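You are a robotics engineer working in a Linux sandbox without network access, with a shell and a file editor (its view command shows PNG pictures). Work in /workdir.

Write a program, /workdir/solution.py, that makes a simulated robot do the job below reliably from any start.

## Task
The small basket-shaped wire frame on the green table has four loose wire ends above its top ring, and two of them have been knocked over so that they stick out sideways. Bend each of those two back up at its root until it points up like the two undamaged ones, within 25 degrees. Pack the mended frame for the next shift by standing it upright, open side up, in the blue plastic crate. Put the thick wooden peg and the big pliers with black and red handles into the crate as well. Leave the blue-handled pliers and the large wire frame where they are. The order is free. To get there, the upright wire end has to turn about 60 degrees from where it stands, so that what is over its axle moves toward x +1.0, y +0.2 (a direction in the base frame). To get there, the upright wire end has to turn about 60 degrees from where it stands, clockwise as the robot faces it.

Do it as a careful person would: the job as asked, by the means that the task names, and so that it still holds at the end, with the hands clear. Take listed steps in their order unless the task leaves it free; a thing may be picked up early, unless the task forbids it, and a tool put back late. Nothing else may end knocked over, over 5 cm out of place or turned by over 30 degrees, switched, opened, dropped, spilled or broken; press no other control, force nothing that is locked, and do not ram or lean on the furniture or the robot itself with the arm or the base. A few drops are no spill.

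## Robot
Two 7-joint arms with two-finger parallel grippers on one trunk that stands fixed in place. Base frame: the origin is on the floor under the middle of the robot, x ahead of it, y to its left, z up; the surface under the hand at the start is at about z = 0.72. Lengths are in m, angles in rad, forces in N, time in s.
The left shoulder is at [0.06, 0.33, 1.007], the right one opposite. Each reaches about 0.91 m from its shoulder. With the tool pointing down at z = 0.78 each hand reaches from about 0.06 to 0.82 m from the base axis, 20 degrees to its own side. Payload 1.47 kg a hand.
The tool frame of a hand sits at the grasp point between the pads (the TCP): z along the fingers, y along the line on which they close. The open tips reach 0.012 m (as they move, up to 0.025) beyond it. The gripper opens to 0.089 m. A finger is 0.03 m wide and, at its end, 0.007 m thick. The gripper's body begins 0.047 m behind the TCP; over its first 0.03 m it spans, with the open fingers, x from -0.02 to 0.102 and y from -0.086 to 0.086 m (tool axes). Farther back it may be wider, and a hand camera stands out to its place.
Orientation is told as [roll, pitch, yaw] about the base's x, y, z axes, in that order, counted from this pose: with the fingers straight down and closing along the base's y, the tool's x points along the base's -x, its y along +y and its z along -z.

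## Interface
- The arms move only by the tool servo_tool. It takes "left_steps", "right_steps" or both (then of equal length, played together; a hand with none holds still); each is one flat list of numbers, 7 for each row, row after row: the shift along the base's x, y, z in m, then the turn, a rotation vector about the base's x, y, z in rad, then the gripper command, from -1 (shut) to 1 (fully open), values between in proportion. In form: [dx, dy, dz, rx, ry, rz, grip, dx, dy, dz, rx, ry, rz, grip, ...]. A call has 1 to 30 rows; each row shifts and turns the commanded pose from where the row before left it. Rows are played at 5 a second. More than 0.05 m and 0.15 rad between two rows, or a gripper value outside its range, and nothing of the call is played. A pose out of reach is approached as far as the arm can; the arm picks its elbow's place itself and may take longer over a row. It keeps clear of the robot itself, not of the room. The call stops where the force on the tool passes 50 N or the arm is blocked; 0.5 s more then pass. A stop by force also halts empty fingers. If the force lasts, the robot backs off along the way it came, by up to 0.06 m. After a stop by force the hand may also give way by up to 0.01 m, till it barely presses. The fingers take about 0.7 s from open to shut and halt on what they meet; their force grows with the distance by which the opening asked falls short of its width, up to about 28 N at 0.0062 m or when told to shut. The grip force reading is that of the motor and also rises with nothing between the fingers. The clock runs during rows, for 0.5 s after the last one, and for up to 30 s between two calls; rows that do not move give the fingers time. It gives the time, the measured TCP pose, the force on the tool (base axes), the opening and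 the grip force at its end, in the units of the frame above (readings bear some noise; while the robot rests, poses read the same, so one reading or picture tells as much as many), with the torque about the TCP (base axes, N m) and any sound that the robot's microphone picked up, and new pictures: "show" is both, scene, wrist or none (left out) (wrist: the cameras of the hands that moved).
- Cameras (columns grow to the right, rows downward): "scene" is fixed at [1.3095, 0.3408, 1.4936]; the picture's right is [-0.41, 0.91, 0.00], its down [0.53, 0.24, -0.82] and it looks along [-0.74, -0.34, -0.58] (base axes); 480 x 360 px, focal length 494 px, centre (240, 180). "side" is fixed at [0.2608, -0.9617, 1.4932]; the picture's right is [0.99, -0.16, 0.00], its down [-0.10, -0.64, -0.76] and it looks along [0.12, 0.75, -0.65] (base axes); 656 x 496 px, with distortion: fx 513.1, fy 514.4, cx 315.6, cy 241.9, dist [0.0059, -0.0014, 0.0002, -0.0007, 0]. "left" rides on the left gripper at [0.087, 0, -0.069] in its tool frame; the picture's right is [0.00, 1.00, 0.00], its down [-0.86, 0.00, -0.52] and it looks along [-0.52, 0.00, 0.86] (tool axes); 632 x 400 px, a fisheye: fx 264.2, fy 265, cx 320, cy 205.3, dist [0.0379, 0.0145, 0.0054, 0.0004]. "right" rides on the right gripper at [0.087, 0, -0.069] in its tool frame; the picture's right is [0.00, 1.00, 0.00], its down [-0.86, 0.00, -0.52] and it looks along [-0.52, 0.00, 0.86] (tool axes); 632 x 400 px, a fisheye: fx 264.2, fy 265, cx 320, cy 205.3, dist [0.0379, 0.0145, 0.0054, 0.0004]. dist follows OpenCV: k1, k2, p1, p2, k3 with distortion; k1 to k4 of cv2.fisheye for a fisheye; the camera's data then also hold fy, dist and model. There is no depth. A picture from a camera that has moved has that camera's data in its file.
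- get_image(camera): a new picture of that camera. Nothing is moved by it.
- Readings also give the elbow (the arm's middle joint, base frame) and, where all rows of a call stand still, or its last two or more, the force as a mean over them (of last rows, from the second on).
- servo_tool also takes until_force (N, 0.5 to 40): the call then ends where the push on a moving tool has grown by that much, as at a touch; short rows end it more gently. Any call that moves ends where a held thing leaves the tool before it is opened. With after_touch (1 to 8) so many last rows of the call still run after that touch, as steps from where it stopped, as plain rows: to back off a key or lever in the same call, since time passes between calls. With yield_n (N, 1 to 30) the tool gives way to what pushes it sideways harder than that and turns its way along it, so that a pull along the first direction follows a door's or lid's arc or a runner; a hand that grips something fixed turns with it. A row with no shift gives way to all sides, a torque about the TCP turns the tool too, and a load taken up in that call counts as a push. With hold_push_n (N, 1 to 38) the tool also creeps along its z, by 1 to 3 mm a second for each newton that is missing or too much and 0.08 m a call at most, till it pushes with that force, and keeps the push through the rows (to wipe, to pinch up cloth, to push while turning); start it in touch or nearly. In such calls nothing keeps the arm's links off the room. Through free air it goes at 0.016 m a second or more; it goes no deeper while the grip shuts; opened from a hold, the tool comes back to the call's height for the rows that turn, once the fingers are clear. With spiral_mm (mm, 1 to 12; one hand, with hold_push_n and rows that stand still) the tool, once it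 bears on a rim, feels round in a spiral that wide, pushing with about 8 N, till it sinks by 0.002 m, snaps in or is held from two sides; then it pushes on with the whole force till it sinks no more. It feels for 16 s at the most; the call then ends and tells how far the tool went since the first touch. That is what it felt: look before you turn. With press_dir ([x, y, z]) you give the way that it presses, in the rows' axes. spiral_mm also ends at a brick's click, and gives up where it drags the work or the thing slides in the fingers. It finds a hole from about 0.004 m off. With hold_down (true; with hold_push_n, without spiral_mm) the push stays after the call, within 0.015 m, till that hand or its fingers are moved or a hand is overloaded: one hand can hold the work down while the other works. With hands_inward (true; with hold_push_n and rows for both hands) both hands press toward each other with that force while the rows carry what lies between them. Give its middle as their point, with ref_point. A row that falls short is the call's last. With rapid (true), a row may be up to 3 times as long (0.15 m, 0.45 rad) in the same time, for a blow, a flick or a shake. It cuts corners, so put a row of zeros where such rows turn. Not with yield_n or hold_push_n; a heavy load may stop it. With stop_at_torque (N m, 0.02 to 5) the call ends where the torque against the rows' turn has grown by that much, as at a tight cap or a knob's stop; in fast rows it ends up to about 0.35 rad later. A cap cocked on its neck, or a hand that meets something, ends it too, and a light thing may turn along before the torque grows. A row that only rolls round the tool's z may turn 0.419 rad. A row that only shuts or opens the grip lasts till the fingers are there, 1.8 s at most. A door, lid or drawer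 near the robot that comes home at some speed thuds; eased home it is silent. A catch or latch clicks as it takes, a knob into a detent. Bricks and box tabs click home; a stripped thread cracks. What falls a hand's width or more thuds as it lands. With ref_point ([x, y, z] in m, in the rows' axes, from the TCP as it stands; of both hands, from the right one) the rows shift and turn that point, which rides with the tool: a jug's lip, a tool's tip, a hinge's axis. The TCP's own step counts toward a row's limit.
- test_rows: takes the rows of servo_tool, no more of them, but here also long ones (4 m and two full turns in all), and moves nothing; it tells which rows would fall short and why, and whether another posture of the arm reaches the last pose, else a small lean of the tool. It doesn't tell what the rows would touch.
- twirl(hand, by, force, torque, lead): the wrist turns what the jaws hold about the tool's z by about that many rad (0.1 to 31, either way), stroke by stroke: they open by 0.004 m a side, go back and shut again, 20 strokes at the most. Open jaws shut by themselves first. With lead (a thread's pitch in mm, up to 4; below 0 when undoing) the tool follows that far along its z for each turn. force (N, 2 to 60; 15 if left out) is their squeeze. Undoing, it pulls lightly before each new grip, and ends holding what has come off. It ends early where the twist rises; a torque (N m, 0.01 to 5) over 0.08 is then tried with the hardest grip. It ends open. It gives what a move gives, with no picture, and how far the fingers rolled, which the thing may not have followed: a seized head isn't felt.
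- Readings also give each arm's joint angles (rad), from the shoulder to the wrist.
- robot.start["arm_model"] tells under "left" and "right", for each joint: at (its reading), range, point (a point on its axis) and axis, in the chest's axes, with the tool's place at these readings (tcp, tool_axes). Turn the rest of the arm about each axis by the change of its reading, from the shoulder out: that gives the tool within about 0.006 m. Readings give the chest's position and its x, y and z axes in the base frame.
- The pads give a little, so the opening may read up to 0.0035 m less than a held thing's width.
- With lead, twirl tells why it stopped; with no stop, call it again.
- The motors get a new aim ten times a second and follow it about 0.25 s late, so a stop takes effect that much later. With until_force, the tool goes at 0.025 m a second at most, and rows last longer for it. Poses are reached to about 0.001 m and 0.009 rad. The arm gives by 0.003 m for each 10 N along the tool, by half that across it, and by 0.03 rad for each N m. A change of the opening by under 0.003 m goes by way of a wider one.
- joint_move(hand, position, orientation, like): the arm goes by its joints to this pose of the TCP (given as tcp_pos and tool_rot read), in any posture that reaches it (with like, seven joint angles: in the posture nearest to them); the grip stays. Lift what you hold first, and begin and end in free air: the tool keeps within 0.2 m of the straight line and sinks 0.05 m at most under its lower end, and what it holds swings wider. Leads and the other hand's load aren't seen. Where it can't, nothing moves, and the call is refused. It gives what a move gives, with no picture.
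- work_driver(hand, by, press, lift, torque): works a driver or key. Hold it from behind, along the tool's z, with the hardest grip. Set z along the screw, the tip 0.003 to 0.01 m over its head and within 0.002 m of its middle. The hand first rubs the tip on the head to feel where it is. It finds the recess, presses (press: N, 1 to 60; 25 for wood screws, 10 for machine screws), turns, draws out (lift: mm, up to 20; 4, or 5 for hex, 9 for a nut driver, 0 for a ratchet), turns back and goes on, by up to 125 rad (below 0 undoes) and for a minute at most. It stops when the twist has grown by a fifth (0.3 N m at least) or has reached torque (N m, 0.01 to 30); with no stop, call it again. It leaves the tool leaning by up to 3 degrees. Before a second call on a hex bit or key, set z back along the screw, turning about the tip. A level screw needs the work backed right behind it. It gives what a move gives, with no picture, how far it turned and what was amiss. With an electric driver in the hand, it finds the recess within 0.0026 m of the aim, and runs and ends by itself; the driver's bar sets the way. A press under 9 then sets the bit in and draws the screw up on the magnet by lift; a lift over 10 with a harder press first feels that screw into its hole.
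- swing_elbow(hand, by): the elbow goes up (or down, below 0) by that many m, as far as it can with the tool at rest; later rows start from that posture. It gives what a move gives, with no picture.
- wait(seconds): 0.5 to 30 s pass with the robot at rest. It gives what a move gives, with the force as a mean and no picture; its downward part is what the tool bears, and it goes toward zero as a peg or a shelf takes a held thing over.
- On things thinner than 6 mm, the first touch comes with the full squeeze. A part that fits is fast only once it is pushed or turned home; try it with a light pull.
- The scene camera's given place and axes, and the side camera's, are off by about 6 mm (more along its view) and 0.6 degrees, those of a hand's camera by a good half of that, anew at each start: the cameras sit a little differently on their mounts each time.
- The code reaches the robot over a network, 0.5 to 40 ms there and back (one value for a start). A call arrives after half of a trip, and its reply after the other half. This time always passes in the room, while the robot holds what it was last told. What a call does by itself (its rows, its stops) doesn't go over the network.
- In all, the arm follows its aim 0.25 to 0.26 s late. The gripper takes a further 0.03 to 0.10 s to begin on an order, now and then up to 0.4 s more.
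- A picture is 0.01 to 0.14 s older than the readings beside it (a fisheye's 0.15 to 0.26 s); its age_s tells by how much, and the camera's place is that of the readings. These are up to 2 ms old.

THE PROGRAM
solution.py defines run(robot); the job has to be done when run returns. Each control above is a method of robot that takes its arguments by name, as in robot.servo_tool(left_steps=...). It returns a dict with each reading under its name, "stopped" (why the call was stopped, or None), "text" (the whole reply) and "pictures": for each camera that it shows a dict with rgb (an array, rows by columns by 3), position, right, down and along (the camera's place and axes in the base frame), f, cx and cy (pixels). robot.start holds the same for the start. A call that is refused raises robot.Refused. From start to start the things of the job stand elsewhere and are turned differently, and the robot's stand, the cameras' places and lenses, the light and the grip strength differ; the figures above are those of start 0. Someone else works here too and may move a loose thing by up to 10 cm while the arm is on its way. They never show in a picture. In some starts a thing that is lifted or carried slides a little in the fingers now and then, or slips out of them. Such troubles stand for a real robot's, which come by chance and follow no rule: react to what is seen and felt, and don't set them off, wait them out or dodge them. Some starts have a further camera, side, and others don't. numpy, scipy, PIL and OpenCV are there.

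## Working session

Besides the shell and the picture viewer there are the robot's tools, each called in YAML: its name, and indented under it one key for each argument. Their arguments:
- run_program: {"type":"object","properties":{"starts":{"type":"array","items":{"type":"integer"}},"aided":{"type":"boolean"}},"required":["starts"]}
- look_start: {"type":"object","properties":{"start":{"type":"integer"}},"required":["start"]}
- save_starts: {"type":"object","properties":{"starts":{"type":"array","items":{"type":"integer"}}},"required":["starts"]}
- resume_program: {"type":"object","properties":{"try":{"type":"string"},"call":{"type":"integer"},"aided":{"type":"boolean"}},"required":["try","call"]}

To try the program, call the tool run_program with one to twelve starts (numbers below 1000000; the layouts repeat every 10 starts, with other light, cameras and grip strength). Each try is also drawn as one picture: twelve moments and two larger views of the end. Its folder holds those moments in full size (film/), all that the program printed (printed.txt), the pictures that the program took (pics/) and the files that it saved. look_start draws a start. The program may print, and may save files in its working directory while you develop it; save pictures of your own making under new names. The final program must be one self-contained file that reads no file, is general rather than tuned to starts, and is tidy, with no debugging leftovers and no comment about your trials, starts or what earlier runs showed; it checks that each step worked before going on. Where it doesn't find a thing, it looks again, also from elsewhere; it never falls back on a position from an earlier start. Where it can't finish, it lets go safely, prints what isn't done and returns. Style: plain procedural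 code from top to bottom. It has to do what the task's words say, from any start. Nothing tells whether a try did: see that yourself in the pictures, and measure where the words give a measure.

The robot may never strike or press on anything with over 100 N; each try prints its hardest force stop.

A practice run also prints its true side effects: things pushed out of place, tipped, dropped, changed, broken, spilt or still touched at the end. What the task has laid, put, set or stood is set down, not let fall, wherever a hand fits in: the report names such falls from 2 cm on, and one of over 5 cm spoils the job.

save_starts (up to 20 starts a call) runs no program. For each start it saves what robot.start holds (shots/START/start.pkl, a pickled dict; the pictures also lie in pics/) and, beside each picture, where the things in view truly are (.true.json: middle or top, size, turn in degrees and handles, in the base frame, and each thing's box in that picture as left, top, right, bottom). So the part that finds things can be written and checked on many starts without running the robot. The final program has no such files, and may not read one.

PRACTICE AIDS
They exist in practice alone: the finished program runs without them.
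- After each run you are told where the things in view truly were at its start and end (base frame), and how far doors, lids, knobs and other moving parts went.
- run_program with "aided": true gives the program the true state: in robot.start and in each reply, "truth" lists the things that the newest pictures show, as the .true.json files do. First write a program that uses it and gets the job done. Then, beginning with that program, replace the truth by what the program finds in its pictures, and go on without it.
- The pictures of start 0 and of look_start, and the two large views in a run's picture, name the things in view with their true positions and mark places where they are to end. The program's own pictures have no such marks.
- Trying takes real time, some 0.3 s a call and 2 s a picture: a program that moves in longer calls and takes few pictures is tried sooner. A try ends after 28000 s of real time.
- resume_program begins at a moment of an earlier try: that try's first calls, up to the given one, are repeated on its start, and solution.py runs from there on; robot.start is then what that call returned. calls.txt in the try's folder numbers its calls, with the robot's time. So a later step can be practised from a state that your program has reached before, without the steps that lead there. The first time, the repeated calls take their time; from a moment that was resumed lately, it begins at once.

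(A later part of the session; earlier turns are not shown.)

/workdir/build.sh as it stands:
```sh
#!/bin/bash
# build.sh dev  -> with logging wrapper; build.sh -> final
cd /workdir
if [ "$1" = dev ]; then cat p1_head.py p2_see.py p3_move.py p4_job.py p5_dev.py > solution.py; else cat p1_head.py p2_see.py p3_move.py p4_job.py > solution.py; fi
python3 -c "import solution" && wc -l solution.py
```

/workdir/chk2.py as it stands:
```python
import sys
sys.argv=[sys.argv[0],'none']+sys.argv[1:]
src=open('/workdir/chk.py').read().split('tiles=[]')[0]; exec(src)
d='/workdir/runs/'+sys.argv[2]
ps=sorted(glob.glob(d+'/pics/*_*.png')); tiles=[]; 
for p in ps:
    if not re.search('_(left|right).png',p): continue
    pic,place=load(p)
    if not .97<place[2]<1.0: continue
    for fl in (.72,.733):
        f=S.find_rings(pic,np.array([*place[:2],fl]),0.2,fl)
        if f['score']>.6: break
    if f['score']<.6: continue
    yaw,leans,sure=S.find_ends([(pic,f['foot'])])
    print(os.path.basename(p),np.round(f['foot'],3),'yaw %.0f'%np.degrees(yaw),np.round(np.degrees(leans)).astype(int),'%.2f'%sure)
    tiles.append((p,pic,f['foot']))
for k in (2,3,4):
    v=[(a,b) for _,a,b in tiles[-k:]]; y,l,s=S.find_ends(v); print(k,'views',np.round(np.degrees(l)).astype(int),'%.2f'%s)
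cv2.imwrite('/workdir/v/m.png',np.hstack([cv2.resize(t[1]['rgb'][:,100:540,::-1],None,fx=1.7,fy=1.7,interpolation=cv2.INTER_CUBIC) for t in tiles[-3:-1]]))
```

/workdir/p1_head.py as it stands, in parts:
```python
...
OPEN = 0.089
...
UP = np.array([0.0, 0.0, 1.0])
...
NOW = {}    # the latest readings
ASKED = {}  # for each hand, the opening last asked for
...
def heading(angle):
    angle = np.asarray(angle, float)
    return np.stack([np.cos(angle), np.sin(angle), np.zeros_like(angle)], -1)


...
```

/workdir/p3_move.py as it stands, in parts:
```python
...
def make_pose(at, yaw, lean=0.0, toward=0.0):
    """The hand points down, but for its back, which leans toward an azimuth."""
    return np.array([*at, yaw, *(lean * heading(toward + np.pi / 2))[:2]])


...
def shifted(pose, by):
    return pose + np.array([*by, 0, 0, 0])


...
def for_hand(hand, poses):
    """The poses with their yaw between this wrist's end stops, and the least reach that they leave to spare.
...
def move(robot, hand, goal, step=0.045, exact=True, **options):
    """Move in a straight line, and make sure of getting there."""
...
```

View /workdir/v/m.png

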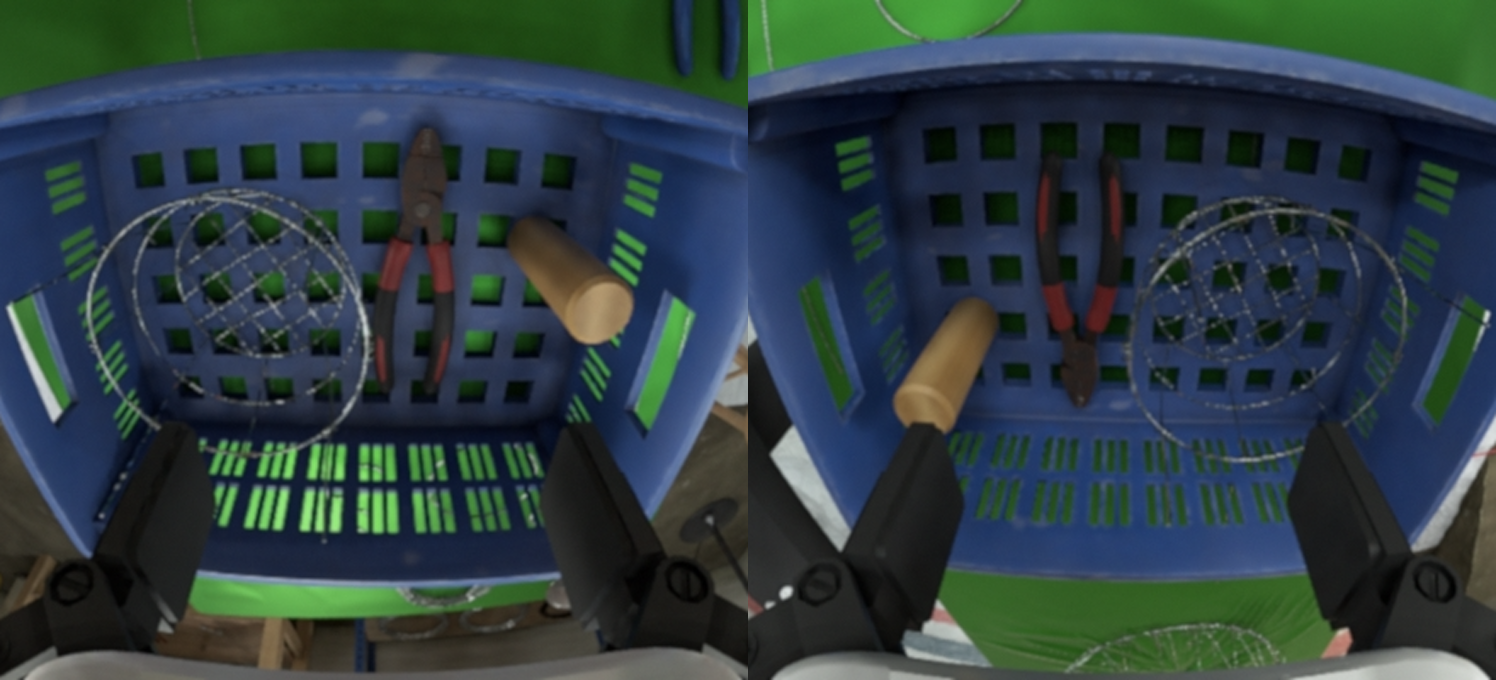

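```bash
cd /workdir; cmp solution.py bak/solution_final_a.py && echo same
```

```text
same
```

run_program:
  starts: [60,61,62,63,64,65,66,67,68,69]

```text
start 60: the program ran to its end; ended at 471 s after 276 calls; force stops 0; side effects: none; picture: runs/032_start60/film.png
truly, at the start (base frame, m): small started wire frame middle [0.64, -0.05, 0.77], turned 180.0 degrees; crate top [0.681, 0.259, 0.733], turned 180.0 degrees; thick wooden mandrel middle [0.37, -0.233, 0.78], turned 87.0 degrees; combination pliers middle [0.423, -0.469, 0.728], turned -98.0 degrees; small blue pliers middle [0.419, 0.0, 0.727], turned -85.0 degrees; pliers handle middle [0.443, 0.012, 0.726], turned to 6.0 degrees (shut 0.0, open 32.0); short cut length of wire middle [0.404, 0.31, 0.721]; long cut length of wire middle [0.37, 0.345, 0.721]; middle cut length of wire middle [0.439, 0.33, 0.721]; raised wire end tip middle [0.614, -0.493, 0.987], turned to -0.0 degrees (shut 0.0, open 178.0); raised wire end middle middle [0.595, -0.508, 0.977], turned to 0.0 degrees (shut 0.0, open 178.0)
truly, at the end (base frame, m): small started wire frame middle [0.758, 0.256, 0.784], turned -149.0 degrees; crate top [0.681, 0.259, 0.733], turned 180.0 degrees; thick wooden mandrel middle [0.553, 0.223, 0.793], turned 89.0 degrees; combination pliers middle [0.623, 0.274, 0.742], turned 93.0 degrees; raised wire end middle [0.58, -0.517, 0.966], turned to -0.0 degrees (shut 0.0, open 178.0); raised wire end middle middle [0.595, -0.508, 0.977], turned to 0.0 degrees (shut 0.0, open 178.0); raised wire end tip middle [0.614, -0.493, 0.987], turned to -0.0 degrees (shut 0.0, open 178.0); steel parts dish middle [0.43, 0.68, 0.741], turned 180.0 degrees
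truly, parts that move: pliers handle turns from 0 (shut) to 32 (open) degrees: 6 at the start, 0 to 6 on the way, 0 at the end; raised wire end tip turns from 0 (shut) to 178 (open) degrees: -0 at the start, -0 to -0 on the way, -0 at the end; raised wire end middle turns from 0 (shut) to 178 (open) degrees: 0 at the start, 0 to 0 on the way, 0 at the end; pliers handle turns from 0 (shut) to 32 (open) degrees: 6 at the start, 6 to 6 on the way, 6 at the end; pliers handle turns from 0 (shut) to 32 (open) degrees: 1 at the start, 1 to 1 on the way, 1 at the end; raised wire end turns from 0 (shut) to 178 (open) degrees: -0 at the start, -0 to -0 on the way, -0 at the end; upright wire end tip turns from 0 (shut) to 178 (open) degrees: -0 at the start, -0 to -0 on the way, -0 at the end; upright wire end middle turns from 0 (shut) to 178 (open) degrees: 0 at the start, 0 to 0 on the way, -0 at the end

start 61: the program ran to its end; ended at 485 s after 279 calls; force stops 0; side effects: none; picture: runs/032_start61/film.png
truly, at the start (base frame, m): small started wire frame middle [0.64, 0.05, 0.77], turned -180.0 degrees; crate top [0.681, 0.359, 0.733], turned 180.0 degrees; thick wooden mandrel middle [0.737, -0.137, 0.78], turned -18.0 degrees; combination pliers middle [0.397, -0.518, 0.728], turned 86.0 degrees; raised wire end tip middle [0.615, -0.393, 0.987], turned to -0.0 degrees (shut 0.0, open 178.0); raised wire end middle middle [0.595, -0.408, 0.977], turned to 0.0 degrees (shut 0.0, open 178.0); small blue pliers middle [0.419, 0.1, 0.727], turned -85.0 degrees; pliers handle middle [0.443, 0.112, 0.726], turned to 6.0 degrees (shut 0.0, open 32.0)
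truly, at the end (base frame, m): small started wire frame middle [0.754, 0.359, 0.784], turned -148.0 degrees; crate top [0.681, 0.359, 0.733], turned 180.0 degrees; thick wooden mandrel middle [0.583, 0.419, 0.794], turned 98.0 degrees; combination pliers middle [0.631, 0.365, 0.742], turned 92.0 degrees; raised wire end middle [0.58, -0.416, 0.966], turned to -0.0 degrees (shut 0.0, open 178.0); raised wire end middle middle [0.595, -0.408, 0.977], turned to 0.0 degrees (shut 0.0, open 178.0); raised wire end tip middle [0.615, -0.393, 0.987], turned to -0.0 degrees (shut 0.0, open 178.0); long cut length of wire middle [0.37, 0.445, 0.721]; short cut length of wire middle [0.404, 0.41, 0.721]; middle cut length of wire middle [0.439, 0.43, 0.721]
truly, parts that move: raised wire end tip turns from 0 (shut) to 178 (open) degrees: -0 at the start, -0 to -0 on the way, -0 at the end; raised wire end middle turns from 0 (shut) to 178 (open) degrees: 0 at the start, 0 to 0 on the way, 0 at the end; pliers handle turns from 0 (shut) to 32 (open) degrees: 6 at the start, -0 to 6 on the way, 0 at the end; pliers handle turns from 0 (shut) to 32 (open) degrees: 1 at the start, 1 to 1 on the way, 1 at the end; pliers handle turns from 0 (shut) to 32 (open) degrees: 6 at the start, 6 to 6 on the way, 6 at the end; raised wire end turns from 0 (shut) to 178 (open) degrees: -0 at the start, -0 to -0 on the way, -0 at the end; upright wire end tip turns from 0 (shut) to 178 (open) degrees: -0 at the start, -0 to -0 on the way, -0 at the end; upright wire end middle turns from 0 (shut) to 178 (open) degrees: 0 at the start, 0 to 0 on the way, 0 at the end

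start 62: the program ran to its end; ended at 396 s after 241 calls; force stops 0; side effects: none; picture: runs/032_start62/film.png
truly, at the start (base frame, m): small started wire frame middle [0.59, 0.0, 0.77], turned 180.0 degrees; crate top [0.631, 0.309, 0.733], turned 180.0 degrees; thick wooden mandrel middle [0.625, -0.155, 0.78], turned -143.0 degrees; combination pliers middle [0.364, -0.282, 0.728], turned -82.0 degrees; raised wire end tip middle [0.564, -0.443, 0.987], turned to -0.0 degrees (shut 0.0, open 178.0); raised wire end middle middle [0.545, -0.458, 0.977], turned to 0.0 degrees (shut 0.0, open 178.0); pliers handle middle [0.388, -0.264, 0.728], turned to 1.0 degrees (shut 0.0, open 32.0); small blue pliers middle [0.369, 0.05, 0.727], turned -85.0 degrees; pliers handle middle [0.393, 0.062, 0.726], turned to 6.0 degrees (shut 0.0, open 32.0)
truly, at the end (base frame, m): small started wire frame middle [0.703, 0.318, 0.784], turned -150.0 degrees; crate top [0.631, 0.309, 0.733], turned 180.0 degrees; thick wooden mandrel middle [0.498, 0.298, 0.793], turned 97.0 degrees; combination pliers middle [0.563, 0.298, 0.741], turned -90.0 degrees; raised wire end middle [0.53, -0.467, 0.966], turned to -0.0 degrees (shut 0.0, open 178.0); raised wire end middle middle [0.545, -0.458, 0.977], turned to 0.0 degrees (shut 0.0, open 178.0); raised wire end tip middle [0.564, -0.443, 0.987], turned to -0.0 degrees (shut 0.0, open 178.0); straight wire end tip middle [0.543, -0.348, 0.869], turned to -0.0 degrees (shut 0.0, open 178.0); steel parts dish middle [0.38, 0.73, 0.741], turned 180.0 degrees; long cut length of wire middle [0.32, 0.395, 0.721]; upright wire end tip middle [0.643, 0.381, 0.9], turned to 0.3 degrees (shut 0.0, open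 178.0); middle cut length of wire middle [0.389, 0.38, 0.721]
truly, parts that move: raised wire end tip turns from 0 (shut) to 178 (open) degrees: -0 at the start, -0 to -0 on the way, -0 at the end; raised wire end middle turns from 0 (shut) to 178 (open) degrees: 0 at the start, 0 to 0 on the way, 0 at the end; pliers handle turns from 0 (shut) to 32 (open) degrees: 1 at the start, 1 to 1 on the way, 1 at the end; pliers handle turns from 0 (shut) to 32 (open) degrees: 6 at the start, 6 to 6 on the way, 6 at the end; pliers handle turns from 0 (shut) to 32 (open) degrees: 6 at the start, -0 to 6 on the way, 0 at the end; raised wire end turns from 0 (shut) to 178 (open) degrees: -0 at the start, -0 to -0 on the way, -0 at the end; short hooked wire end middle turns from 0 (shut) to 178 (open) degrees: 0 at the start, 0 to 0 on the way, 0 at the end; upright wire end tip turns from 0 (shut) to 178 (open) degrees: -0 at the start, -0 to -0 on the way, -0 at the end

start 63: the program ran to its end; ended at 476 s after 285 calls; force stops 0; side effects: none; picture: runs/032_start63/film.png
truly, at the start (base frame, m): small started wire frame middle [0.54, 0.0, 0.77], turned 180.0 degrees; crate top [0.581, 0.309, 0.733], turned 180.0 degrees; thick wooden mandrel middle [0.574, -0.229, 0.78], turned 136.0 degrees; combination pliers middle [0.298, -0.547, 0.728], turned -63.0 degrees; raised wire end tip middle [0.514, -0.443, 0.987], turned to -0.0 degrees (shut 0.0, open 178.0); raised wire end middle middle [0.495, -0.458, 0.977], turned to 0.0 degrees (shut 0.0, open 178.0); pliers handle middle [0.343, 0.062, 0.726], turned to 6.0 degrees (shut 0.0, open 32.0)
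truly, at the end (base frame, m): small started wire frame middle [0.65, 0.307, 0.784], turned -147.0 degrees; crate top [0.581, 0.309, 0.733], turned 180.0 degrees; thick wooden mandrel middle [0.448, 0.278, 0.793], turned 16.0 degrees; combination pliers middle [0.513, 0.293, 0.741], turned -89.0 degrees; raised wire end middle [0.48, -0.467, 0.966], turned to -0.0 degrees (shut 0.0, open 178.0); raised wire end middle middle [0.495, -0.458, 0.977], turned to 0.0 degrees (shut 0.0, open 178.0); raised wire end tip middle [0.514, -0.443, 0.987], turned to -0.0 degrees (shut 0.0, open 178.0); straight wire end tip middle [0.493, -0.348, 0.869], turned to -0.0 degrees (shut 0.0, open 178.0); short hooked wire end middle middle [0.682, -0.51, 0.988], turned to 0.0 degrees (shut 0.0, open 178.0); upright wire end tip middle [0.587, 0.366, 0.9], turned to 0.2 degrees (shut 0.0, open 178.0); short hooked wire end tip middle [0.693, -0.511, 0.997], turned to -0.0 degrees (shut 0.0, open 178.0); large wire frame middle [0.606, -0.516, 0.87], turned 180.0 degrees; wire S-hook middle [0.41, 0.62, 0.722], turned -55.0 degrees; steel parts dish middle [0.33, 0.73, 0.741], turned 180.0 degrees; upright wire end middle middle [0.587, 0.366, 0.868], turned to -0.0 degrees (shut 0.0, open 178.0); long cut length of wire middle [0.27, 0.395, 0.721]
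truly, parts that move: raised wire end tip turns from 0 (shut) to 178 (open) degrees: -0 at the start, -0 to -0 on the way, -0 at the end; raised wire end middle turns from 0 (shut) to 178 (open) degrees: 0 at the start, 0 to 0 on the way, 0 at the end; pliers handle turns from 0 (shut) to 32 (open) degrees: 6 at the start, -0 to 6 on the way, -0 at the end; pliers handle turns from 0 (shut) to 32 (open) degrees: 1 at the start, 1 to 1 on the way, 1 at the end; pliers handle turns from 0 (shut) to 32 (open) degrees: 6 at the start, 6 to 6 on the way, 6 at the end; raised wire end turns from 0 (shut) to 178 (open) degrees: -0 at the start, -0 to -0 on the way, -0 at the end; short hooked wire end middle turns from 0 (shut) to 178 (open) degrees: 0 at the start, 0 to 0 on the way, 0 at the end; short hooked wire end tip turns from 0 (shut) to 178 (open) degrees: -0 at the start, -0 to -0 on the way, -0 at the end

start 64: the program ran to its end; ended at 469 s after 300 calls; force stops 0; side effects: none; picture: runs/032_start64/film.png
truly, at the start (base frame, m): small started wire frame middle [0.54, 0.0, 0.77], turned 180.0 degrees; crate top [0.581, 0.309, 0.733], turned 180.0 degrees; thick wooden mandrel middle [0.529, -0.196, 0.78], turned 122.0 degrees; combination pliers middle [0.261, -0.501, 0.728], turned -91.0 degrees; raised wire end tip middle [0.514, -0.443, 0.987], turned to -0.0 degrees (shut 0.0, open 178.0); raised wire end middle middle [0.495, -0.458, 0.977], turned to 0.0 degrees (shut 0.0, open 178.0); pliers handle middle [0.343, 0.062, 0.726], turned to 6.0 degrees (shut 0.0, open 32.0); small blue pliers middle [0.319, 0.05, 0.727], turned -85.0 degrees
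truly, at the end (base frame, m): small started wire frame middle [0.655, 0.312, 0.784], turned 122.0 degrees; crate top [0.581, 0.309, 0.733], turned 180.0 degrees; thick wooden mandrel middle [0.438, 0.286, 0.793], turned 28.0 degrees; combination pliers middle [0.513, 0.3, 0.741], turned -91.0 degrees; raised wire end middle [0.48, -0.467, 0.966], turned to -0.0 degrees (shut 0.0, open 178.0); raised wire end middle middle [0.495, -0.458, 0.977], turned to 0.0 degrees (shut 0.0, open 178.0); raised wire end tip middle [0.514, -0.443, 0.987], turned to -0.0 degrees (shut 0.0, open 178.0); straight wire end tip middle [0.493, -0.348, 0.869], turned to -0.0 degrees (shut 0.0, open 178.0); short hooked wire end middle middle [0.682, -0.51, 0.988], turned to 0.0 degrees (shut 0.0, open 178.0); short hooked wire end tip middle [0.693, -0.511, 0.997], turned to -0.0 degrees (shut 0.0, open 178.0); large wire frame middle [0.606, -0.516, 0.87], turned 180.0 degrees; upright wire end tip middle [0.593, 0.373, 0.89], turned to 0.7 degrees (shut 0.0, open 178.0); steel parts dish middle [0.33, 0.73, 0.741], turned 180.0 degrees; long cut length of wire middle [0.27, 0.395, 0.721]; middle cut length of wire middle [0.339, 0.38, 0.721]; short cut length of wire middle [0.304, 0.36, 0.721]
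truly, parts that move: raised wire end tip turns from 0 (shut) to 178 (open) degrees: -0 at the start, -0 to -0 on the way, -0 at the end; raised wire end middle turns from 0 (shut) to 178 (open) degrees: 0 at the start, 0 to 0 on the way, 0 at the end; pliers handle turns from 0 (shut) to 32 (open) degrees: 6 at the start, -0 to 6 on the way, -0 at the end; short hooked wire end middle turns from 0 (shut) to 178 (open) degrees: 0 at the start, 0 to 0 on the way, 0 at the end; short hooked wire end tip turns from 0 (shut) to 178 (open) degrees: -0 at the start, -0 to -0 on the way, -0 at the end; pliers handle turns from 0 (shut) to 32 (open) degrees: 1 at the start, 1 to 1 on the way, 1 at the end; pliers handle turns from 0 (shut) to 32 (open) degrees: 6 at the start, 6 to 6 on the way, 6 at the end; upright wire end tip turns from 0 (shut) to 178 (open) degrees: -0 at the start, -0 to 0.7 on the way, 0.7 at the end
Trouble: the picture does not show the pliers between the fingers

start 65: the program ran to its end; ended at 814 s after 462 calls; force stops 0; side effects: none; picture: runs/032_start65/film.png
truly, at the start (base frame, m): small started wire frame middle [0.66, -0.125, 0.77], turned 164.0 degrees; crate top [0.711, 0.233, 0.733], turned 173.0 degrees; thick wooden mandrel middle [0.415, -0.231, 0.78], turned -4.0 degrees; combination pliers middle [0.394, -0.612, 0.728], turned -94.0 degrees; small blue pliers middle [0.419, 0.0, 0.727], turned -85.0 degrees; pliers handle middle [0.443, 0.012, 0.726], turned to 6.0 degrees (shut 0.0, open 32.0)
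truly, at the end (base frame, m): small started wire frame middle [0.785, 0.209, 0.784], turned 161.0 degrees; crate top [0.715, 0.234, 0.733], turned 173.0 degrees; thick wooden mandrel middle [0.616, 0.273, 0.793], turned 138.0 degrees; combination pliers middle [0.676, 0.226, 0.742], turned 83.0 degrees; raised wire end middle [0.58, -0.517, 0.966], turned to -0.0 degrees (shut 0.0, open 178.0); raised wire end middle middle [0.595, -0.508, 0.977], turned to 0.0 degrees (shut 0.0, open 178.0); raised wire end tip middle [0.614, -0.493, 0.987], turned to -0.0 degrees (shut 0.0, open 178.0); steel parts dish middle [0.43, 0.68, 0.741], turned 180.0 degrees
truly, parts that move: pliers handle turns from 0 (shut) to 32 (open) degrees: 6 at the start, 0 to 6 on the way, 4.9 at the end; raised wire end middle turns from 0 (shut) to 178 (open) degrees: 0 at the start, 0 to 0 on the way, 0 at the end; raised wire end tip turns from 0 (shut) to 178 (open) degrees: -0 at the start, -0 to -0 on the way, -0 at the end; pliers handle turns from 0 (shut) to 32 (open) degrees: 1 at the start, 1 to 1 on the way, 1 at the end; pliers handle turns from 0 (shut) to 32 (open) degrees: 6 at the start, 6 to 6 on the way, 6 at the end; raised wire end turns from 0 (shut) to 178 (open) degrees: -0 at the start, -0 to -0 on the way, -0 at the end; short hooked wire end middle turns from 0 (shut) to 178 (open) degrees: 0 at the start, 0 to 0 on the way, 0 at the end; upright wire end tip turns from 0 (shut) to 178 (open) degrees: -0 at the start, -0 to -0 on the way, -0 at the end
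Trouble: the hand met something on its way to the pliers

start 66: the program ran to its end; ended at 534 s after 352 calls; force stops 0; side effects: none; picture: runs/032_start66/film.png
truly, at the start (base frame, m): small started wire frame middle [0.54, 0.05, 0.77], turned 180.0 degrees; crate top [0.581, 0.359, 0.733], turned 180.0 degrees; thick wooden mandrel middle [0.571, -0.105, 0.78], turned 142.0 degrees; combination pliers middle [0.315, -0.305, 0.728], turned -89.0 degrees; raised wire end tip middle [0.514, -0.393, 0.987], turned to -0.0 degrees (shut 0.0, open 178.0); raised wire end middle middle [0.495, -0.408, 0.977], turned to 0.0 degrees (shut 0.0, open 178.0)
truly, at the end (base frame, m): small started wire frame middle [0.652, 0.355, 0.784], turned -148.0 degrees; crate top [0.581, 0.359, 0.733], turned 180.0 degrees; thick wooden mandrel middle [0.449, 0.395, 0.793], turned 142.0 degrees; combination pliers middle [0.513, 0.356, 0.742], turned -90.0 degrees; raised wire end middle [0.48, -0.417, 0.966], turned to -0.0 degrees (shut 0.0, open 178.0); raised wire end middle middle [0.495, -0.408, 0.977], turned to 0.0 degrees (shut 0.0, open 178.0); raised wire end tip middle [0.514, -0.393, 0.987], turned to -0.0 degrees (shut 0.0, open 178.0); upright wire end tip middle [0.589, 0.416, 0.9], turned to 0.2 degrees (shut 0.0, open 178.0); upright wire end middle middle [0.59, 0.415, 0.868], turned to 0.2 degrees (shut 0.0, open 178.0); long cut length of wire middle [0.27, 0.445, 0.721]; middle cut length of wire middle [0.339, 0.43, 0.721]; short cut length of wire middle [0.304, 0.41, 0.721]; wire S-hook middle [0.41, 0.67, 0.722], turned -55.0 degrees; short hooked wire end middle middle [0.682, -0.46, 0.988], turned to 0.0 degrees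 (shut 0.0, open 178.0); straight wire end tip middle [0.493, -0.298, 0.869], turned to -0.0 degrees (shut 0.0, open 178.0); short hooked wire end tip middle [0.693, -0.461, 0.997], turned to -0.0 degrees (shut 0.0, open 178.0)
truly, parts that move: raised wire end tip turns from 0 (shut) to 178 (open) degrees: -0 at the start, -0 to -0 on the way, -0 at the end; raised wire end middle turns from 0 (shut) to 178 (open) degrees: 0 at the start, 0 to 0 on the way, 0 at the end; pliers handle turns from 0 (shut) to 32 (open) degrees: 6 at the start, -0 to 32 on the way, -0 at the end; raised wire end turns from 0 (shut) to 178 (open) degrees: -0 at the start, -0 to -0 on the way, -0 at the end; short hooked wire end middle turns from 0 (shut) to 178 (open) degrees: 0 at the start, 0 to 0 on the way, 0 at the end; short hooked wire end tip turns from 0 (shut) to 178 (open) degrees: -0 at the start, -0 to -0 on the way, -0 at the end; long hooked wire end tip turns from 0 (shut) to 178 (open) degrees: 0 at the start, 0 to 0 on the way, 0 at the end; upright wire end turns from 0 (shut) to 178 (open) degrees: -60 at the start, -60 to -60 on the way, -60 at the end
Trouble: the pliers slipped out of the fingers
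Trouble: the pliers slipped out of the fingers
Trouble: the picture does not show the pliers between the fingers

start 67: the program ran to its end; ended at 699 s after 420 calls; force stops 0; side effects: none; picture: runs/032_start67/film.png
truly, at the start (base frame, m): small started wire frame middle [0.567, -0.018, 0.77], turned 172.0 degrees; crate top [0.631, 0.309, 0.733], turned 180.0 degrees; thick wooden mandrel middle [0.664, -0.195, 0.78], turned 72.0 degrees; combination pliers middle [0.346, -0.542, 0.728], turned -81.0 degrees; small blue pliers middle [0.369, 0.05, 0.727], turned -85.0 degrees; pliers handle middle [0.393, 0.062, 0.726], turned to 6.0 degrees (shut 0.0, open 32.0); raised wire end tip middle [0.564, -0.443, 0.987], turned to -0.0 degrees (shut 0.0, open 178.0); raised wire end middle middle [0.545, -0.458, 0.977], turned to 0.0 degrees (shut 0.0, open 178.0)
truly, at the end (base frame, m): small started wire frame middle [0.702, 0.307, 0.784], turned -148.0 degrees; crate top [0.631, 0.309, 0.733], turned 180.0 degrees; thick wooden mandrel middle [0.501, 0.345, 0.793], turned 135.0 degrees; combination pliers middle [0.559, 0.307, 0.741], turned -90.0 degrees; raised wire end middle [0.53, -0.467, 0.966], turned to -0.0 degrees (shut 0.0, open 178.0); raised wire end middle middle [0.545, -0.458, 0.977], turned to 0.0 degrees (shut 0.0, open 178.0); raised wire end tip middle [0.564, -0.443, 0.987], turned to -0.0 degrees (shut 0.0, open 178.0); straight wire end tip middle [0.543, -0.348, 0.869], turned to -0.0 degrees (shut 0.0, open 178.0); steel parts dish middle [0.38, 0.73, 0.741], turned 180.0 degrees; long cut length of wire middle [0.32, 0.395, 0.721]; wire S-hook middle [0.46, 0.62, 0.722], turned -55.0 degrees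; middle cut length of wire middle [0.389, 0.38, 0.721]; upright wire end tip middle [0.638, 0.367, 0.9], turned to 0.3 degrees (shut 0.0, open 178.0)
truly, parts that move: pliers handle turns from 0 (shut) to 32 (open) degrees: 6 at the start, -0 to 6 on the way, 0 at the end; raised wire end tip turns from 0 (shut) to 178 (open) degrees: -0 at the start, -0 to -0 on the way, -0 at the end; raised wire end middle turns from 0 (shut) to 178 (open) degrees: 0 at the start, 0 to 0 on the way, 0 at the end; pliers handle turns from 0 (shut) to 32 (open) degrees: 6 at the start, 6 to 6 on the way, 6 at the end; pliers handle turns from 0 (shut) to 32 (open) degrees: 1 at the start, 1 to 1 on the way, 1 at the end; raised wire end turns from 0 (shut) to 178 (open) degrees: -0 at the start, -0 to -0 on the way, -0 at the end; short hooked wire end middle turns from 0 (shut) to 178 (open) degrees: 0 at the start, 0 to 0 on the way, 0 at the end; short hooked wire end tip turns from 0 (shut) to 178 (open) degrees: -0 at the start, -0 to -0 on the way, -0 at the end
Trouble: the pliers slipped out of the fingers
Trouble: the pliers slipped out of the fingers
Trouble: the pliers slipped out of the fingers
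Trouble: the hand met something on its way to the pliers
Trouble: the pliers slipped out of the fingers

start 68: the program ran to its end; ended at 600 s after 353 calls; force stops 0; side effects: none; picture: runs/032_start68/film.png
truly, at the start (base frame, m): small started wire frame middle [0.54, 0.0, 0.77], turned 180.0 degrees; crate top [0.581, 0.309, 0.733], turned 180.0 degrees; thick wooden mandrel middle [0.31, -0.09, 0.78], turned 34.0 degrees; combination pliers middle [0.294, -0.616, 0.728], turned -122.0 degrees; pliers handle middle [0.343, 0.062, 0.726], turned to 6.0 degrees (shut 0.0, open 32.0); raised wire end tip middle [0.514, -0.443, 0.987], turned to -0.0 degrees (shut 0.0, open 178.0); small blue pliers middle [0.319, 0.05, 0.727], turned -85.0 degrees; raised wire end middle middle [0.495, -0.458, 0.977], turned to 0.0 degrees (shut 0.0, open 178.0); raised wire end middle [0.48, -0.467, 0.966], turned to -0.0 degrees (shut 0.0, open 178.0); plastic crate middle [0.581, 0.308, 0.806], turned 180.0 degrees
truly, at the end (base frame, m): small started wire frame middle [0.656, 0.297, 0.784], turned 119.0 degrees; crate top [0.581, 0.309, 0.733], turned 180.0 degrees; thick wooden mandrel middle [0.458, 0.341, 0.793], turned 126.0 degrees; combination pliers middle [0.511, 0.289, 0.741], turned -88.0 degrees; raised wire end middle [0.48, -0.467, 0.966], turned to -0.0 degrees (shut 0.0, open 178.0); raised wire end middle middle [0.495, -0.458, 0.977], turned to 0.0 degrees (shut 0.0, open 178.0); raised wire end tip middle [0.514, -0.443, 0.987], turned to -0.0 degrees (shut 0.0, open 178.0); straight wire end tip middle [0.493, -0.348, 0.869], turned to -0.0 degrees (shut 0.0, open 178.0); short hooked wire end middle middle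 [0.682, -0.51, 0.988], turned to 0.0 degrees (shut 0.0, open 178.0); short hooked wire end tip middle [0.693, -0.511, 0.997], turned to -0.0 degrees (shut 0.0, open 178.0); wire S-hook middle [0.41, 0.62, 0.722], turned -55.0 degrees; large wire frame middle [0.606, -0.516, 0.87], turned 180.0 degrees; steel parts dish middle [0.33, 0.73, 0.741], turned 180.0 degrees; upright wire end tip middle [0.595, 0.363, 0.89], turned to 0.7 degrees (shut 0.0, open 178.0); long cut length of wire middle [0.27, 0.395, 0.721]; middle cut length of wire middle [0.339, 0.38, 0.721]
truly, parts that move: pliers handle turns from 0 (shut) to 32 (open) degrees: 6 at the start, -0 to 6 on the way, -0 at the end; raised wire end tip turns from 0 (shut) to 178 (open) degrees: -0 at the start, -0 to -0 on the way, -0 at the end; raised wire end middle turns from 0 (shut) to 178 (open) degrees: 0 at the start, 0 to 0 on the way, 0 at the end; raised wire end turns from 0 (shut) to 178 (open) degrees: -0 at the start, -0 to -0 on the way, -0 at the end; pliers handle turns from 0 (shut) to 32 (open) degrees: 6 at the start, 6 to 6 on the way, 6 at the end; pliers handle turns from 0 (shut) to 32 (open) degrees: 1 at the start, 1 to 1 on the way, 1 at the end; short hooked wire end middle turns from 0 (shut) to 178 (open) degrees: 0 at the start, 0 to 0 on the way, 0 at the end; short hooked wire end tip turns from 0 (shut) to 178 (open) degrees: -0 at the start, -0 to -0 on the way, -0 at the end
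Trouble: the hand met something on its way to the pliers
Trouble: the pliers slipped out of the fingers
Trouble: the right hand was stopped on its way

start 69: the program ran to its end; ended at 558 s after 325 calls; force stops 0; side effects: none; picture: runs/032_start69/film.png
truly, at the start (base frame, m): small started wire frame middle [0.59, 0.0, 0.77], turned 180.0 degrees; crate top [0.631, 0.309, 0.733], turned 180.0 degrees; thick wooden mandrel middle [0.656, -0.262, 0.78], turned -155.0 degrees; combination pliers middle [0.365, -0.469, 0.728], turned 92.0 degrees; raised wire end tip middle [0.564, -0.443, 0.987], turned to -0.0 degrees (shut 0.0, open 178.0); raised wire end middle middle [0.545, -0.458, 0.977], turned to 0.0 degrees (shut 0.0, open 178.0); small blue pliers middle [0.369, 0.05, 0.727], turned -85.0 degrees; pliers handle middle [0.393, 0.062, 0.726], turned to 6.0 degrees (shut 0.0, open 32.0)
truly, at the end (base frame, m): small started wire frame middle [0.699, 0.299, 0.784], turned -147.0 degrees; crate top [0.631, 0.309, 0.733], turned 180.0 degrees; thick wooden mandrel middle [0.499, 0.342, 0.793], turned -63.0 degrees; combination pliers middle [0.561, 0.289, 0.741], turned -88.0 degrees; raised wire end middle [0.53, -0.467, 0.966], turned to -0.0 degrees (shut 0.0, open 178.0); raised wire end middle middle [0.545, -0.458, 0.977], turned to 0.0 degrees (shut 0.0, open 178.0); raised wire end tip middle [0.564, -0.443, 0.987], turned to -0.0 degrees (shut 0.0, open 178.0); straight wire end tip middle [0.543, -0.348, 0.869], turned to -0.0 degrees (shut 0.0, open 178.0); steel parts dish middle [0.38, 0.73, 0.741], turned 180.0 degrees; long cut length of wire middle [0.32, 0.395, 0.721]; wire S-hook middle [0.46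, 0.62, 0.722], turned -55.0 degrees; middle cut length of wire middle [0.389, 0.38, 0.721]; upright wire end tip middle [0.635, 0.359, 0.899], turned to 0.1 degrees (shut 0.0, open 178.0); short cut length of wire middle [0.354, 0.36, 0.721]
truly, parts that move: raised wire end tip turns from 0 (shut) to 178 (open) degrees: -0 at the start, -0 to -0 on the way, -0 at the end; raised wire end middle turns from 0 (shut) to 178 (open) degrees: 0 at the start, 0 to 0 on the way, 0 at the end; pliers handle turns from 0 (shut) to 32 (open) degrees: 6 at the start, 0 to 6 on the way, -0 at the end; pliers handle turns from 0 (shut) to 32 (open) degrees: 1 at the start, 1 to 1 on the way, 1 at the end; pliers handle turns from 0 (shut) to 32 (open) degrees: 6 at the start, 6 to 6 on the way, 6 at the end; raised wire end turns from 0 (shut) to 178 (open) degrees: -0 at the start, -0 to -0 on the way, -0 at the end; short hooked wire end middle turns from 0 (shut) to 178 (open) degrees: 0 at the start, 0 to 0 on the way, 0 at the end; short hooked wire end tip turns from 0 (shut) to 178 (open) degrees: -0 at the start, -0 to -0 on the way, -0 at the end
```

```bash
cd /workdir && python3 chk.py 032 && cp v/m.png v/m032.png && python3 chk2.py 032_start66
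```

```text
032_start60 frame [0.763 0.257 0.73 ] leans [-11  -3   2   4] sure 0.14
032_start61 frame [0.748 0.358 0.735] leans [4 3 2 4] sure 0.11
032_start62 frame [0.7   0.32  0.738] leans [4 4 1 0] sure 0.20
032_start63 frame [0.645 0.308 0.736] leans [ 4 -3 -2  4] sure 0.26
032_start64 frame [0.66  0.314 0.74 ] leans [-3  2  5  3] sure 0.11
032_start65 frame [0.783 0.21  0.736] leans [0 2 3 2] sure 0.14
032_start66 frame [0.655 0.352 0.734] leans [ 3 -6  5  4] sure 0.18
032_start67 frame [0.703 0.307 0.731] leans [4 2 4 4] sure 0.31
032_start68 frame [0.649 0.3   0.73 ] leans [-6  6  6  6] sure 0.18
032_start69 frame [0.695 0.295 0.733] leans [3 3 1 5] sure 0.20
025_left.png [0.544 0.05  0.721] yaw 13 [ 4 63 67  6] 0.33
030_left.png [0.541 0.047 0.721] yaw 14 [-4 66 69  4] 0.11
034_left.png [0.541 0.046 0.721] yaw 14 [-30  80  65   4] 0.25
205_left.png [0.537 0.049 0.721] yaw 14 [ 1  5 63  4] 0.24
210_left.png [0.541 0.046 0.72 ] yaw 14 [ 2 72 67  4] 0.16
214_left.png [0.544 0.05  0.721] yaw 14 [ 4 64 70  5] 0.39
244_left.png [ 0.415 -0.144  0.72 ] yaw 42 [64 74 17  4] 0.05
248_left.png [ 0.416 -0.14   0.721] yaw 42 [63 64  5  5] 0.21
274_left.png [ 0.409 -0.139  0.721] yaw 41 [66  4  4  3] 0.30
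281_left.png [ 0.408 -0.144  0.721] yaw 42 [ 67 -20   4   4] 0.04
300_left.png [ 0.413 -0.147  0.722] yaw 42 [ 2  8 13  4] 0.07
304_left.png [ 0.414 -0.142  0.721] yaw 42 [2 4 5 5] 0.12
308_left.png [ 0.413 -0.142  0.722] yaw 42 [2 4 4 7] 0.23
312_left.png [ 0.413 -0.147  0.72 ] yaw 42 [ 2  8 14  4] 0.03
342_left.png [0.656 0.356 0.734] yaw 46 [4 0 3 3] 0.29
347_left.png [0.655 0.352 0.734] yaw 46 [-4  2  8  4] 0.09
383_left.png [0.655 0.352 0.734] yaw 45 [-24  -8   4 -24] 0.00
391_left.png [0.655 0.352 0.734] yaw 46 [-6  8 10  6] 0.06
395_left.png [0.655 0.357 0.734] yaw 45 [ 4 -6  1  5] 0.37
2 views [ 3 -6  5  5] 0.17
3 views [ 1 -7  5  5] 0.11
4 views [-4 -1  5  4] 0.10
```

View /workdir/v/m.png

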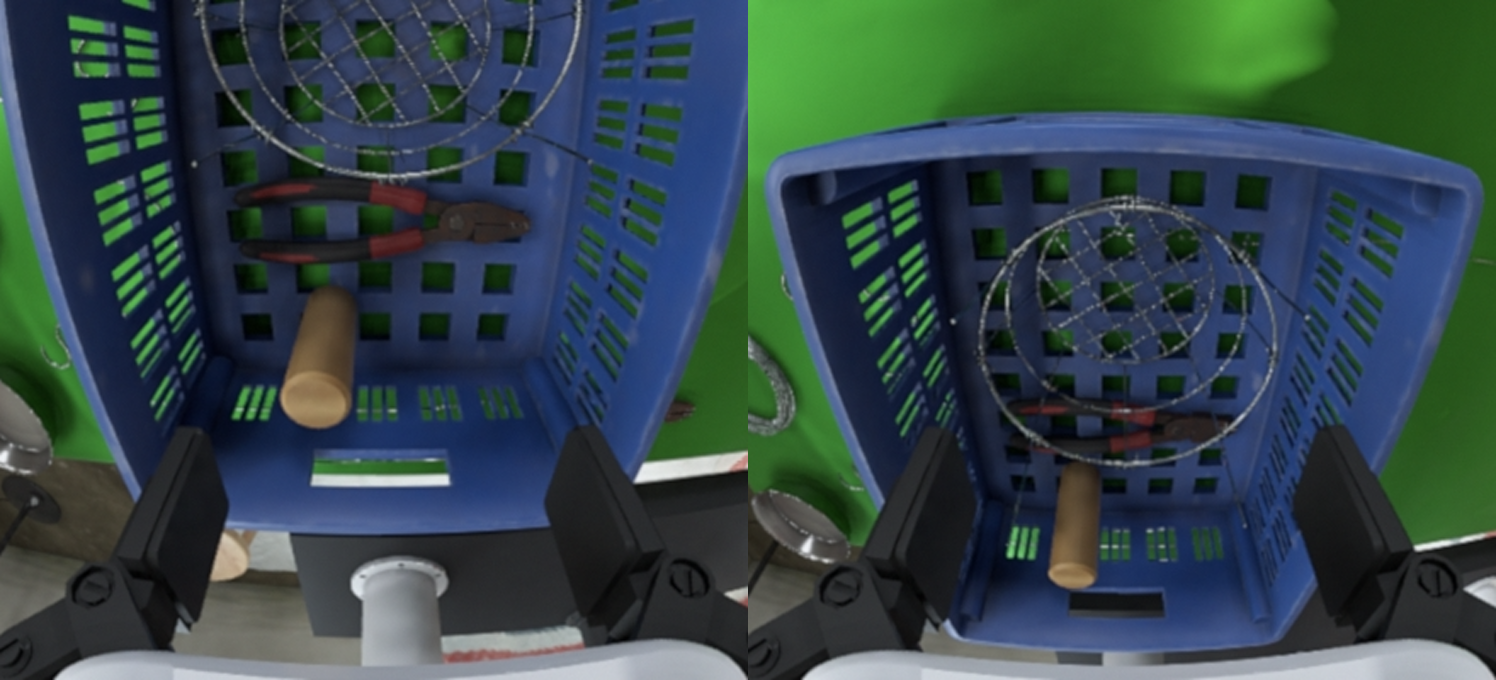

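```bash
cd /workdir && cat mkx.py; tail -3 runs/032_start66/calls.txt; cat > body_chk.py <<'E'


def run(robot):
    NOW.update(robot.start)
    ASKED.update(left=OPEN, right=OPEN)
    at = np.array(FRAME_AT)
    seen = {}
    def note(r, tag):
        for t in r.get("truth", []):
            if "upright" in t["name"] or "small started" in t["name"]:
                print(tag, {k: v for k, v in t.items() if k not in ("box", "size")})
    for yaw in (0.8, 2.35, 3.9, 5.5):
        for z in (0.95,):
            pose = for_hand("left", [make_pose(np.array([at[0], at[1], z]) - 0.01 * heading(yaw), yaw)])[0][0]
            move(robot, "left", shifted(pose, 0.07 * UP), exact=False)
            move(robot, "left", pose, exact=False)
            NOW.update(robot.wait(seconds=0.5))
            note(robot.get_image(camera="left"), yaw)
E
(cat p1_head.py p2_see.py p3_move.py p4_job.py; echo "FRAME_AT = [0.652, 0.355]"; cat body_chk.py) > solution.py; python3 -c "import solution"
```

```text
"""mkx.py RUN CALL body.py : experiment = sources + restored SEEN + body"""
import sys,pickle,base64
exec(open('/workdir/dev.py').read())
P=runpics(sys.argv[1]); n=int(sys.argv[2]); k=min([m for m in P if m>n] or [max(P)])
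blob=base64.b64encode(pickle.dumps((P[k]['seen'],))).decode()
src=''.join(open(f).read() for f in ('p1_head.py','p2_see.py','p3_move.py','p4_job.py'))
src+=f'''

import pickle, base64
def restore(robot):
    NOW.update(robot.start); ASKED.update(left=OPEN, right=OPEN)
    CLOTH["grid"] = plane(MIDDLE, EXTENT, CELL, TABLE); CLOTH["votes"] = np.zeros(CLOTH["grid"].shape[:2])
    SEEN.update(pickle.loads(base64.b64decode("{blob}"))[0])
'''
open('solution.py','w').write(src+open(sys.argv[3]).read())
print('seen from pic',k,{a:np.round(b['at'],3) for a,b in P[k]['seen'].items()})
350 527.9 s wait
351 528.0 s get_image
352 534.2 s servo_tool
```

resume_program:
  try: "032_start66"
  call: 351
  aided: true

```text
start 66: the program ran to its end; ended at 553 s after 17 calls; force stops 0; side effects: none; picture: runs/033_start66/film.png
truly, at the start (base frame, m): small started wire frame middle [0.54, 0.05, 0.77], turned 180.0 degrees; crate top [0.581, 0.359, 0.733], turned 180.0 degrees; thick wooden mandrel middle [0.571, -0.105, 0.78], turned 142.0 degrees; combination pliers middle [0.315, -0.305, 0.728], turned -89.0 degrees; raised wire end tip middle [0.514, -0.393, 0.987], turned to -0.0 degrees (shut 0.0, open 178.0); raised wire end middle middle [0.495, -0.408, 0.977], turned to 0.0 degrees (shut 0.0, open 178.0)
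truly, at the end (base frame, m): small started wire frame middle [0.652, 0.355, 0.784], turned -148.0 degrees; crate top [0.581, 0.359, 0.733], turned 180.0 degrees; thick wooden mandrel middle [0.449, 0.395, 0.793], turned 142.0 degrees; combination pliers middle [0.513, 0.356, 0.742], turned -90.0 degrees; upright wire end tip middle [0.715, 0.418, 0.897], turned to -0.0 degrees (shut 0.0, open 178.0); upright wire end tip middle [0.59, 0.291, 0.889], turned to 0.6 degrees (shut 0.0, open 178.0); upright wire end tip middle [0.716, 0.291, 0.893], turned to -0.0 degrees (shut 0.0, open 178.0); upright wire end middle middle [0.713, 0.417, 0.866], turned to 0.0 degrees (shut 0.0, open 178.0); upright wire end middle middle [0.591, 0.292, 0.862], turned to -0.3 degrees (shut 0.0, open 178.0); plastic crate middle [0.581, 0.358, 0.806], turned 180.0 degrees; pliers handle middle [0.537, 0.37, 0.741], turned to -0.0 degrees (shut 0.0, open 32.0); raised wire end middle [0.48, -0.417, 0.966], turned to -0.0 degrees (shut 0.0, open 178.0); wire S-hook middle [0.64, 0.56, 0.722], turned -155.0 degrees; raised wire end middle middle [0.495, -0.408, 0.977], turned to 0.0 degrees (shut 0.0, open 178.0); long piece of binding wire middle [0.692, 0.154, 0.721]; raised wire end tip middle [0.514, -0.393, 0.987], turned to -0.0 degrees (shut 0.0, open 178.0)
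truly, parts that move: raised wire end tip turns from 0 (shut) to 178 (open) degrees: -0 at the start, -0 to -0 on the way, -0 at the end; raised wire end middle turns from 0 (shut) to 178 (open) degrees: 0 at the start, 0 to 0 on the way, 0 at the end; pliers handle turns from 0 (shut) to 32 (open) degrees: 6 at the start, -0 to 32 on the way, -0 at the end; long hooked wire end tip turns from 0 (shut) to 178 (open) degrees: 0 at the start, 0 to 0 on the way, 0 at the end; pliers handle turns from 0 (shut) to 32 (open) degrees: 6 at the start, 6 to 6 on the way, 6 at the end; pliers handle turns from 0 (shut) to 32 (open) degrees: 1 at the start, 1 to 1 on the way, 1 at the end; pliers handle turns from 0 (shut) to 32 (open) degrees: -0 at the start, -0 to -0 on the way, -0 at the end; pliers handle turns from 0 (shut) to 32 (open) degrees: -0 at the start, -0 to -0 on the way, -0 at the end
ht wire end middle', 'centre': [0.59, 0.415, 0.868], 'moves': 'turns', 'axis': [0.71, -0.7, 0.02], 'pivot': [0.591, 0.415, 0.852], 'now': 0.2, 'shut_open': [0.0, 178.0]}
3.9 {'name': 'small started wire frame', 'centre': [0.652, 0.355, 0.784], 'yaw': -148.0, 'tilt': 0, 'foot_top_z': [0.732, 0.836]}
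3.9 {'name': 'upright wire end tip', 'centre': [0.589, 0.416, 0.9], 'moves': 'turns', 'axis': [0.7, 0.71, 0.01], 'pivot': [0.59, 0.415, 0.884], 'now': 0.2, 'shut_open': [0.0, 178.0]}
3.9 {'name': 'upright wire end tip', 'centre': [0.716, 0.291, 0.893], 'moves': 'turns', 'axis': [-0.7, -0.71, -0.01], 'pivot': [0.715, 0.293, 0.878], 'now': -0.0, 'shut_open': [0.0, 178.0]}
3.9 {'name': 'upright wire end tip', 'centre': [0.59, 0.291, 0.889], 'moves': 'turns', 'axis': [-0.71, 0.7, 0.0], 'pivot': [0.591, 0.292, 0.876], 'now': 0.6, 'shut_open': [0.0, 178.0]}
3.9 {'name': 'upright wire end middle', 'centre': [0.59, 0.415, 0.868], 'moves': 'turns', 'axis': [0.71, -0.7, 0.02], 'pivot': [0.591, 0.415, 0.852], 'now': 0.2, 'shut_open': [0.0, 178.0]}
3.9 {'name': 'upright wire end middle', 'centre': [0.715, 0.293, 0.864], 'moves': 'turns', 'axis': [-0.71, 0.7, 0.06], 'pivot': [0.714, 0.294, 0.85], 'now': -0.0, 'shut_open': [0.0, 178.0]}
3.9 {'name': 'upright wire end middle', 'centre': [0.591, 0.292, 0.862], 'moves': 'turns', 'axis': [0.7, 0.71, 0.05], 'pivot': [0.592, 0.293, 0.848], 'now': -0.3, 'shut_open': [0.0, 178.0]}
5.5 {'name': 'small started wire frame', 'centre': [0.652, 0.355, 0.784], 'yaw': -148.0, 'tilt': 0, 'foot_top_z': [0.732, 0.836]}
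5.5 {'name': 'upright wire end tip', 'centre': [0.715, 0.418, 0.897], 'moves': 'turns', 'axis': [0.71, -0.7, 0.0], 'pivot': [0.714, 0.417, 0.881], 'now': -0.0, 'shut_open': [0.0, 178.0]}
5.5 {'name': 'upright wire end tip', 'centre': [0.59, 0.291, 0.889], 'moves': 'turns', 'axis': [-0.71, 0.7, 0.0], 'pivot': [0.591, 0.292, 0.876], 'now': 0.6, 'shut_open': [0.0, 178.0]}
5.5 {'name': 'upright wire end tip', 'centre': [0.716, 0.291, 0.893], 'moves': 'turns', 'axis': [-0.7, -0.71, -0.01], 'pivot': [0.715, 0.293, 0.878], 'now': -0.0, 'shut_open': [0.0, 178.0]}
5.5 {'name': 'upright wire end middle', 'centre': [0.713, 0.417, 0.866], 'moves': 'turns', 'axis': [-0.7, -0.71, 0.05], 'pivot': [0.713, 0.416, 0.851], 'now': 0.0, 'shut_open': [0.0, 178.0]}
5.5 {'name': 'upright wire end middle', 'centre': [0.591, 0.292, 0.862], 'moves': 'turns', 'axis': [0.7, 0.71, 0.05], 'pivot': [0.592, 0.293, 0.848], 'now': -0.3, 'shut_open': [0.0, 178.0]}
```

```bash
cd /workdir && ./build.sh && cmp solution.py bak/solution_final_a.py && echo restored; ls runs/032_start65/pics/*.png | sed 's/.*\///; s/.png//' | tr '\n' ' '
```

```text
1397 solution.py
restored
000_left 000_right 000_scene 000_side 005_left 010_right 016_left 021_left 025_left 031_left 036_left 040_left 045_left 063_left 076_left 084_right 093_right 099_right 118_left 123_left 128_left 144_left 148_left 154_left 170_left 175_left 181_left 192_left 203_left 209_left 219_left 223_left 229_left 247_left 252_left 257_left 267_left 271_left 276_left 286_left 297_left 302_left 308_left 317_left 321_left 325_left 331_left 337_left 349_left 353_left 359_left 363_left 368_left 384_left 389_left 394_left 399_left 408_left 413_left 419_right 423_right 434_left 440_left 445_left 450_left 454_left 459_left 469_left 479_left 485_left 489_left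 493_left 497_left 501_left 505_left 510_left 
```

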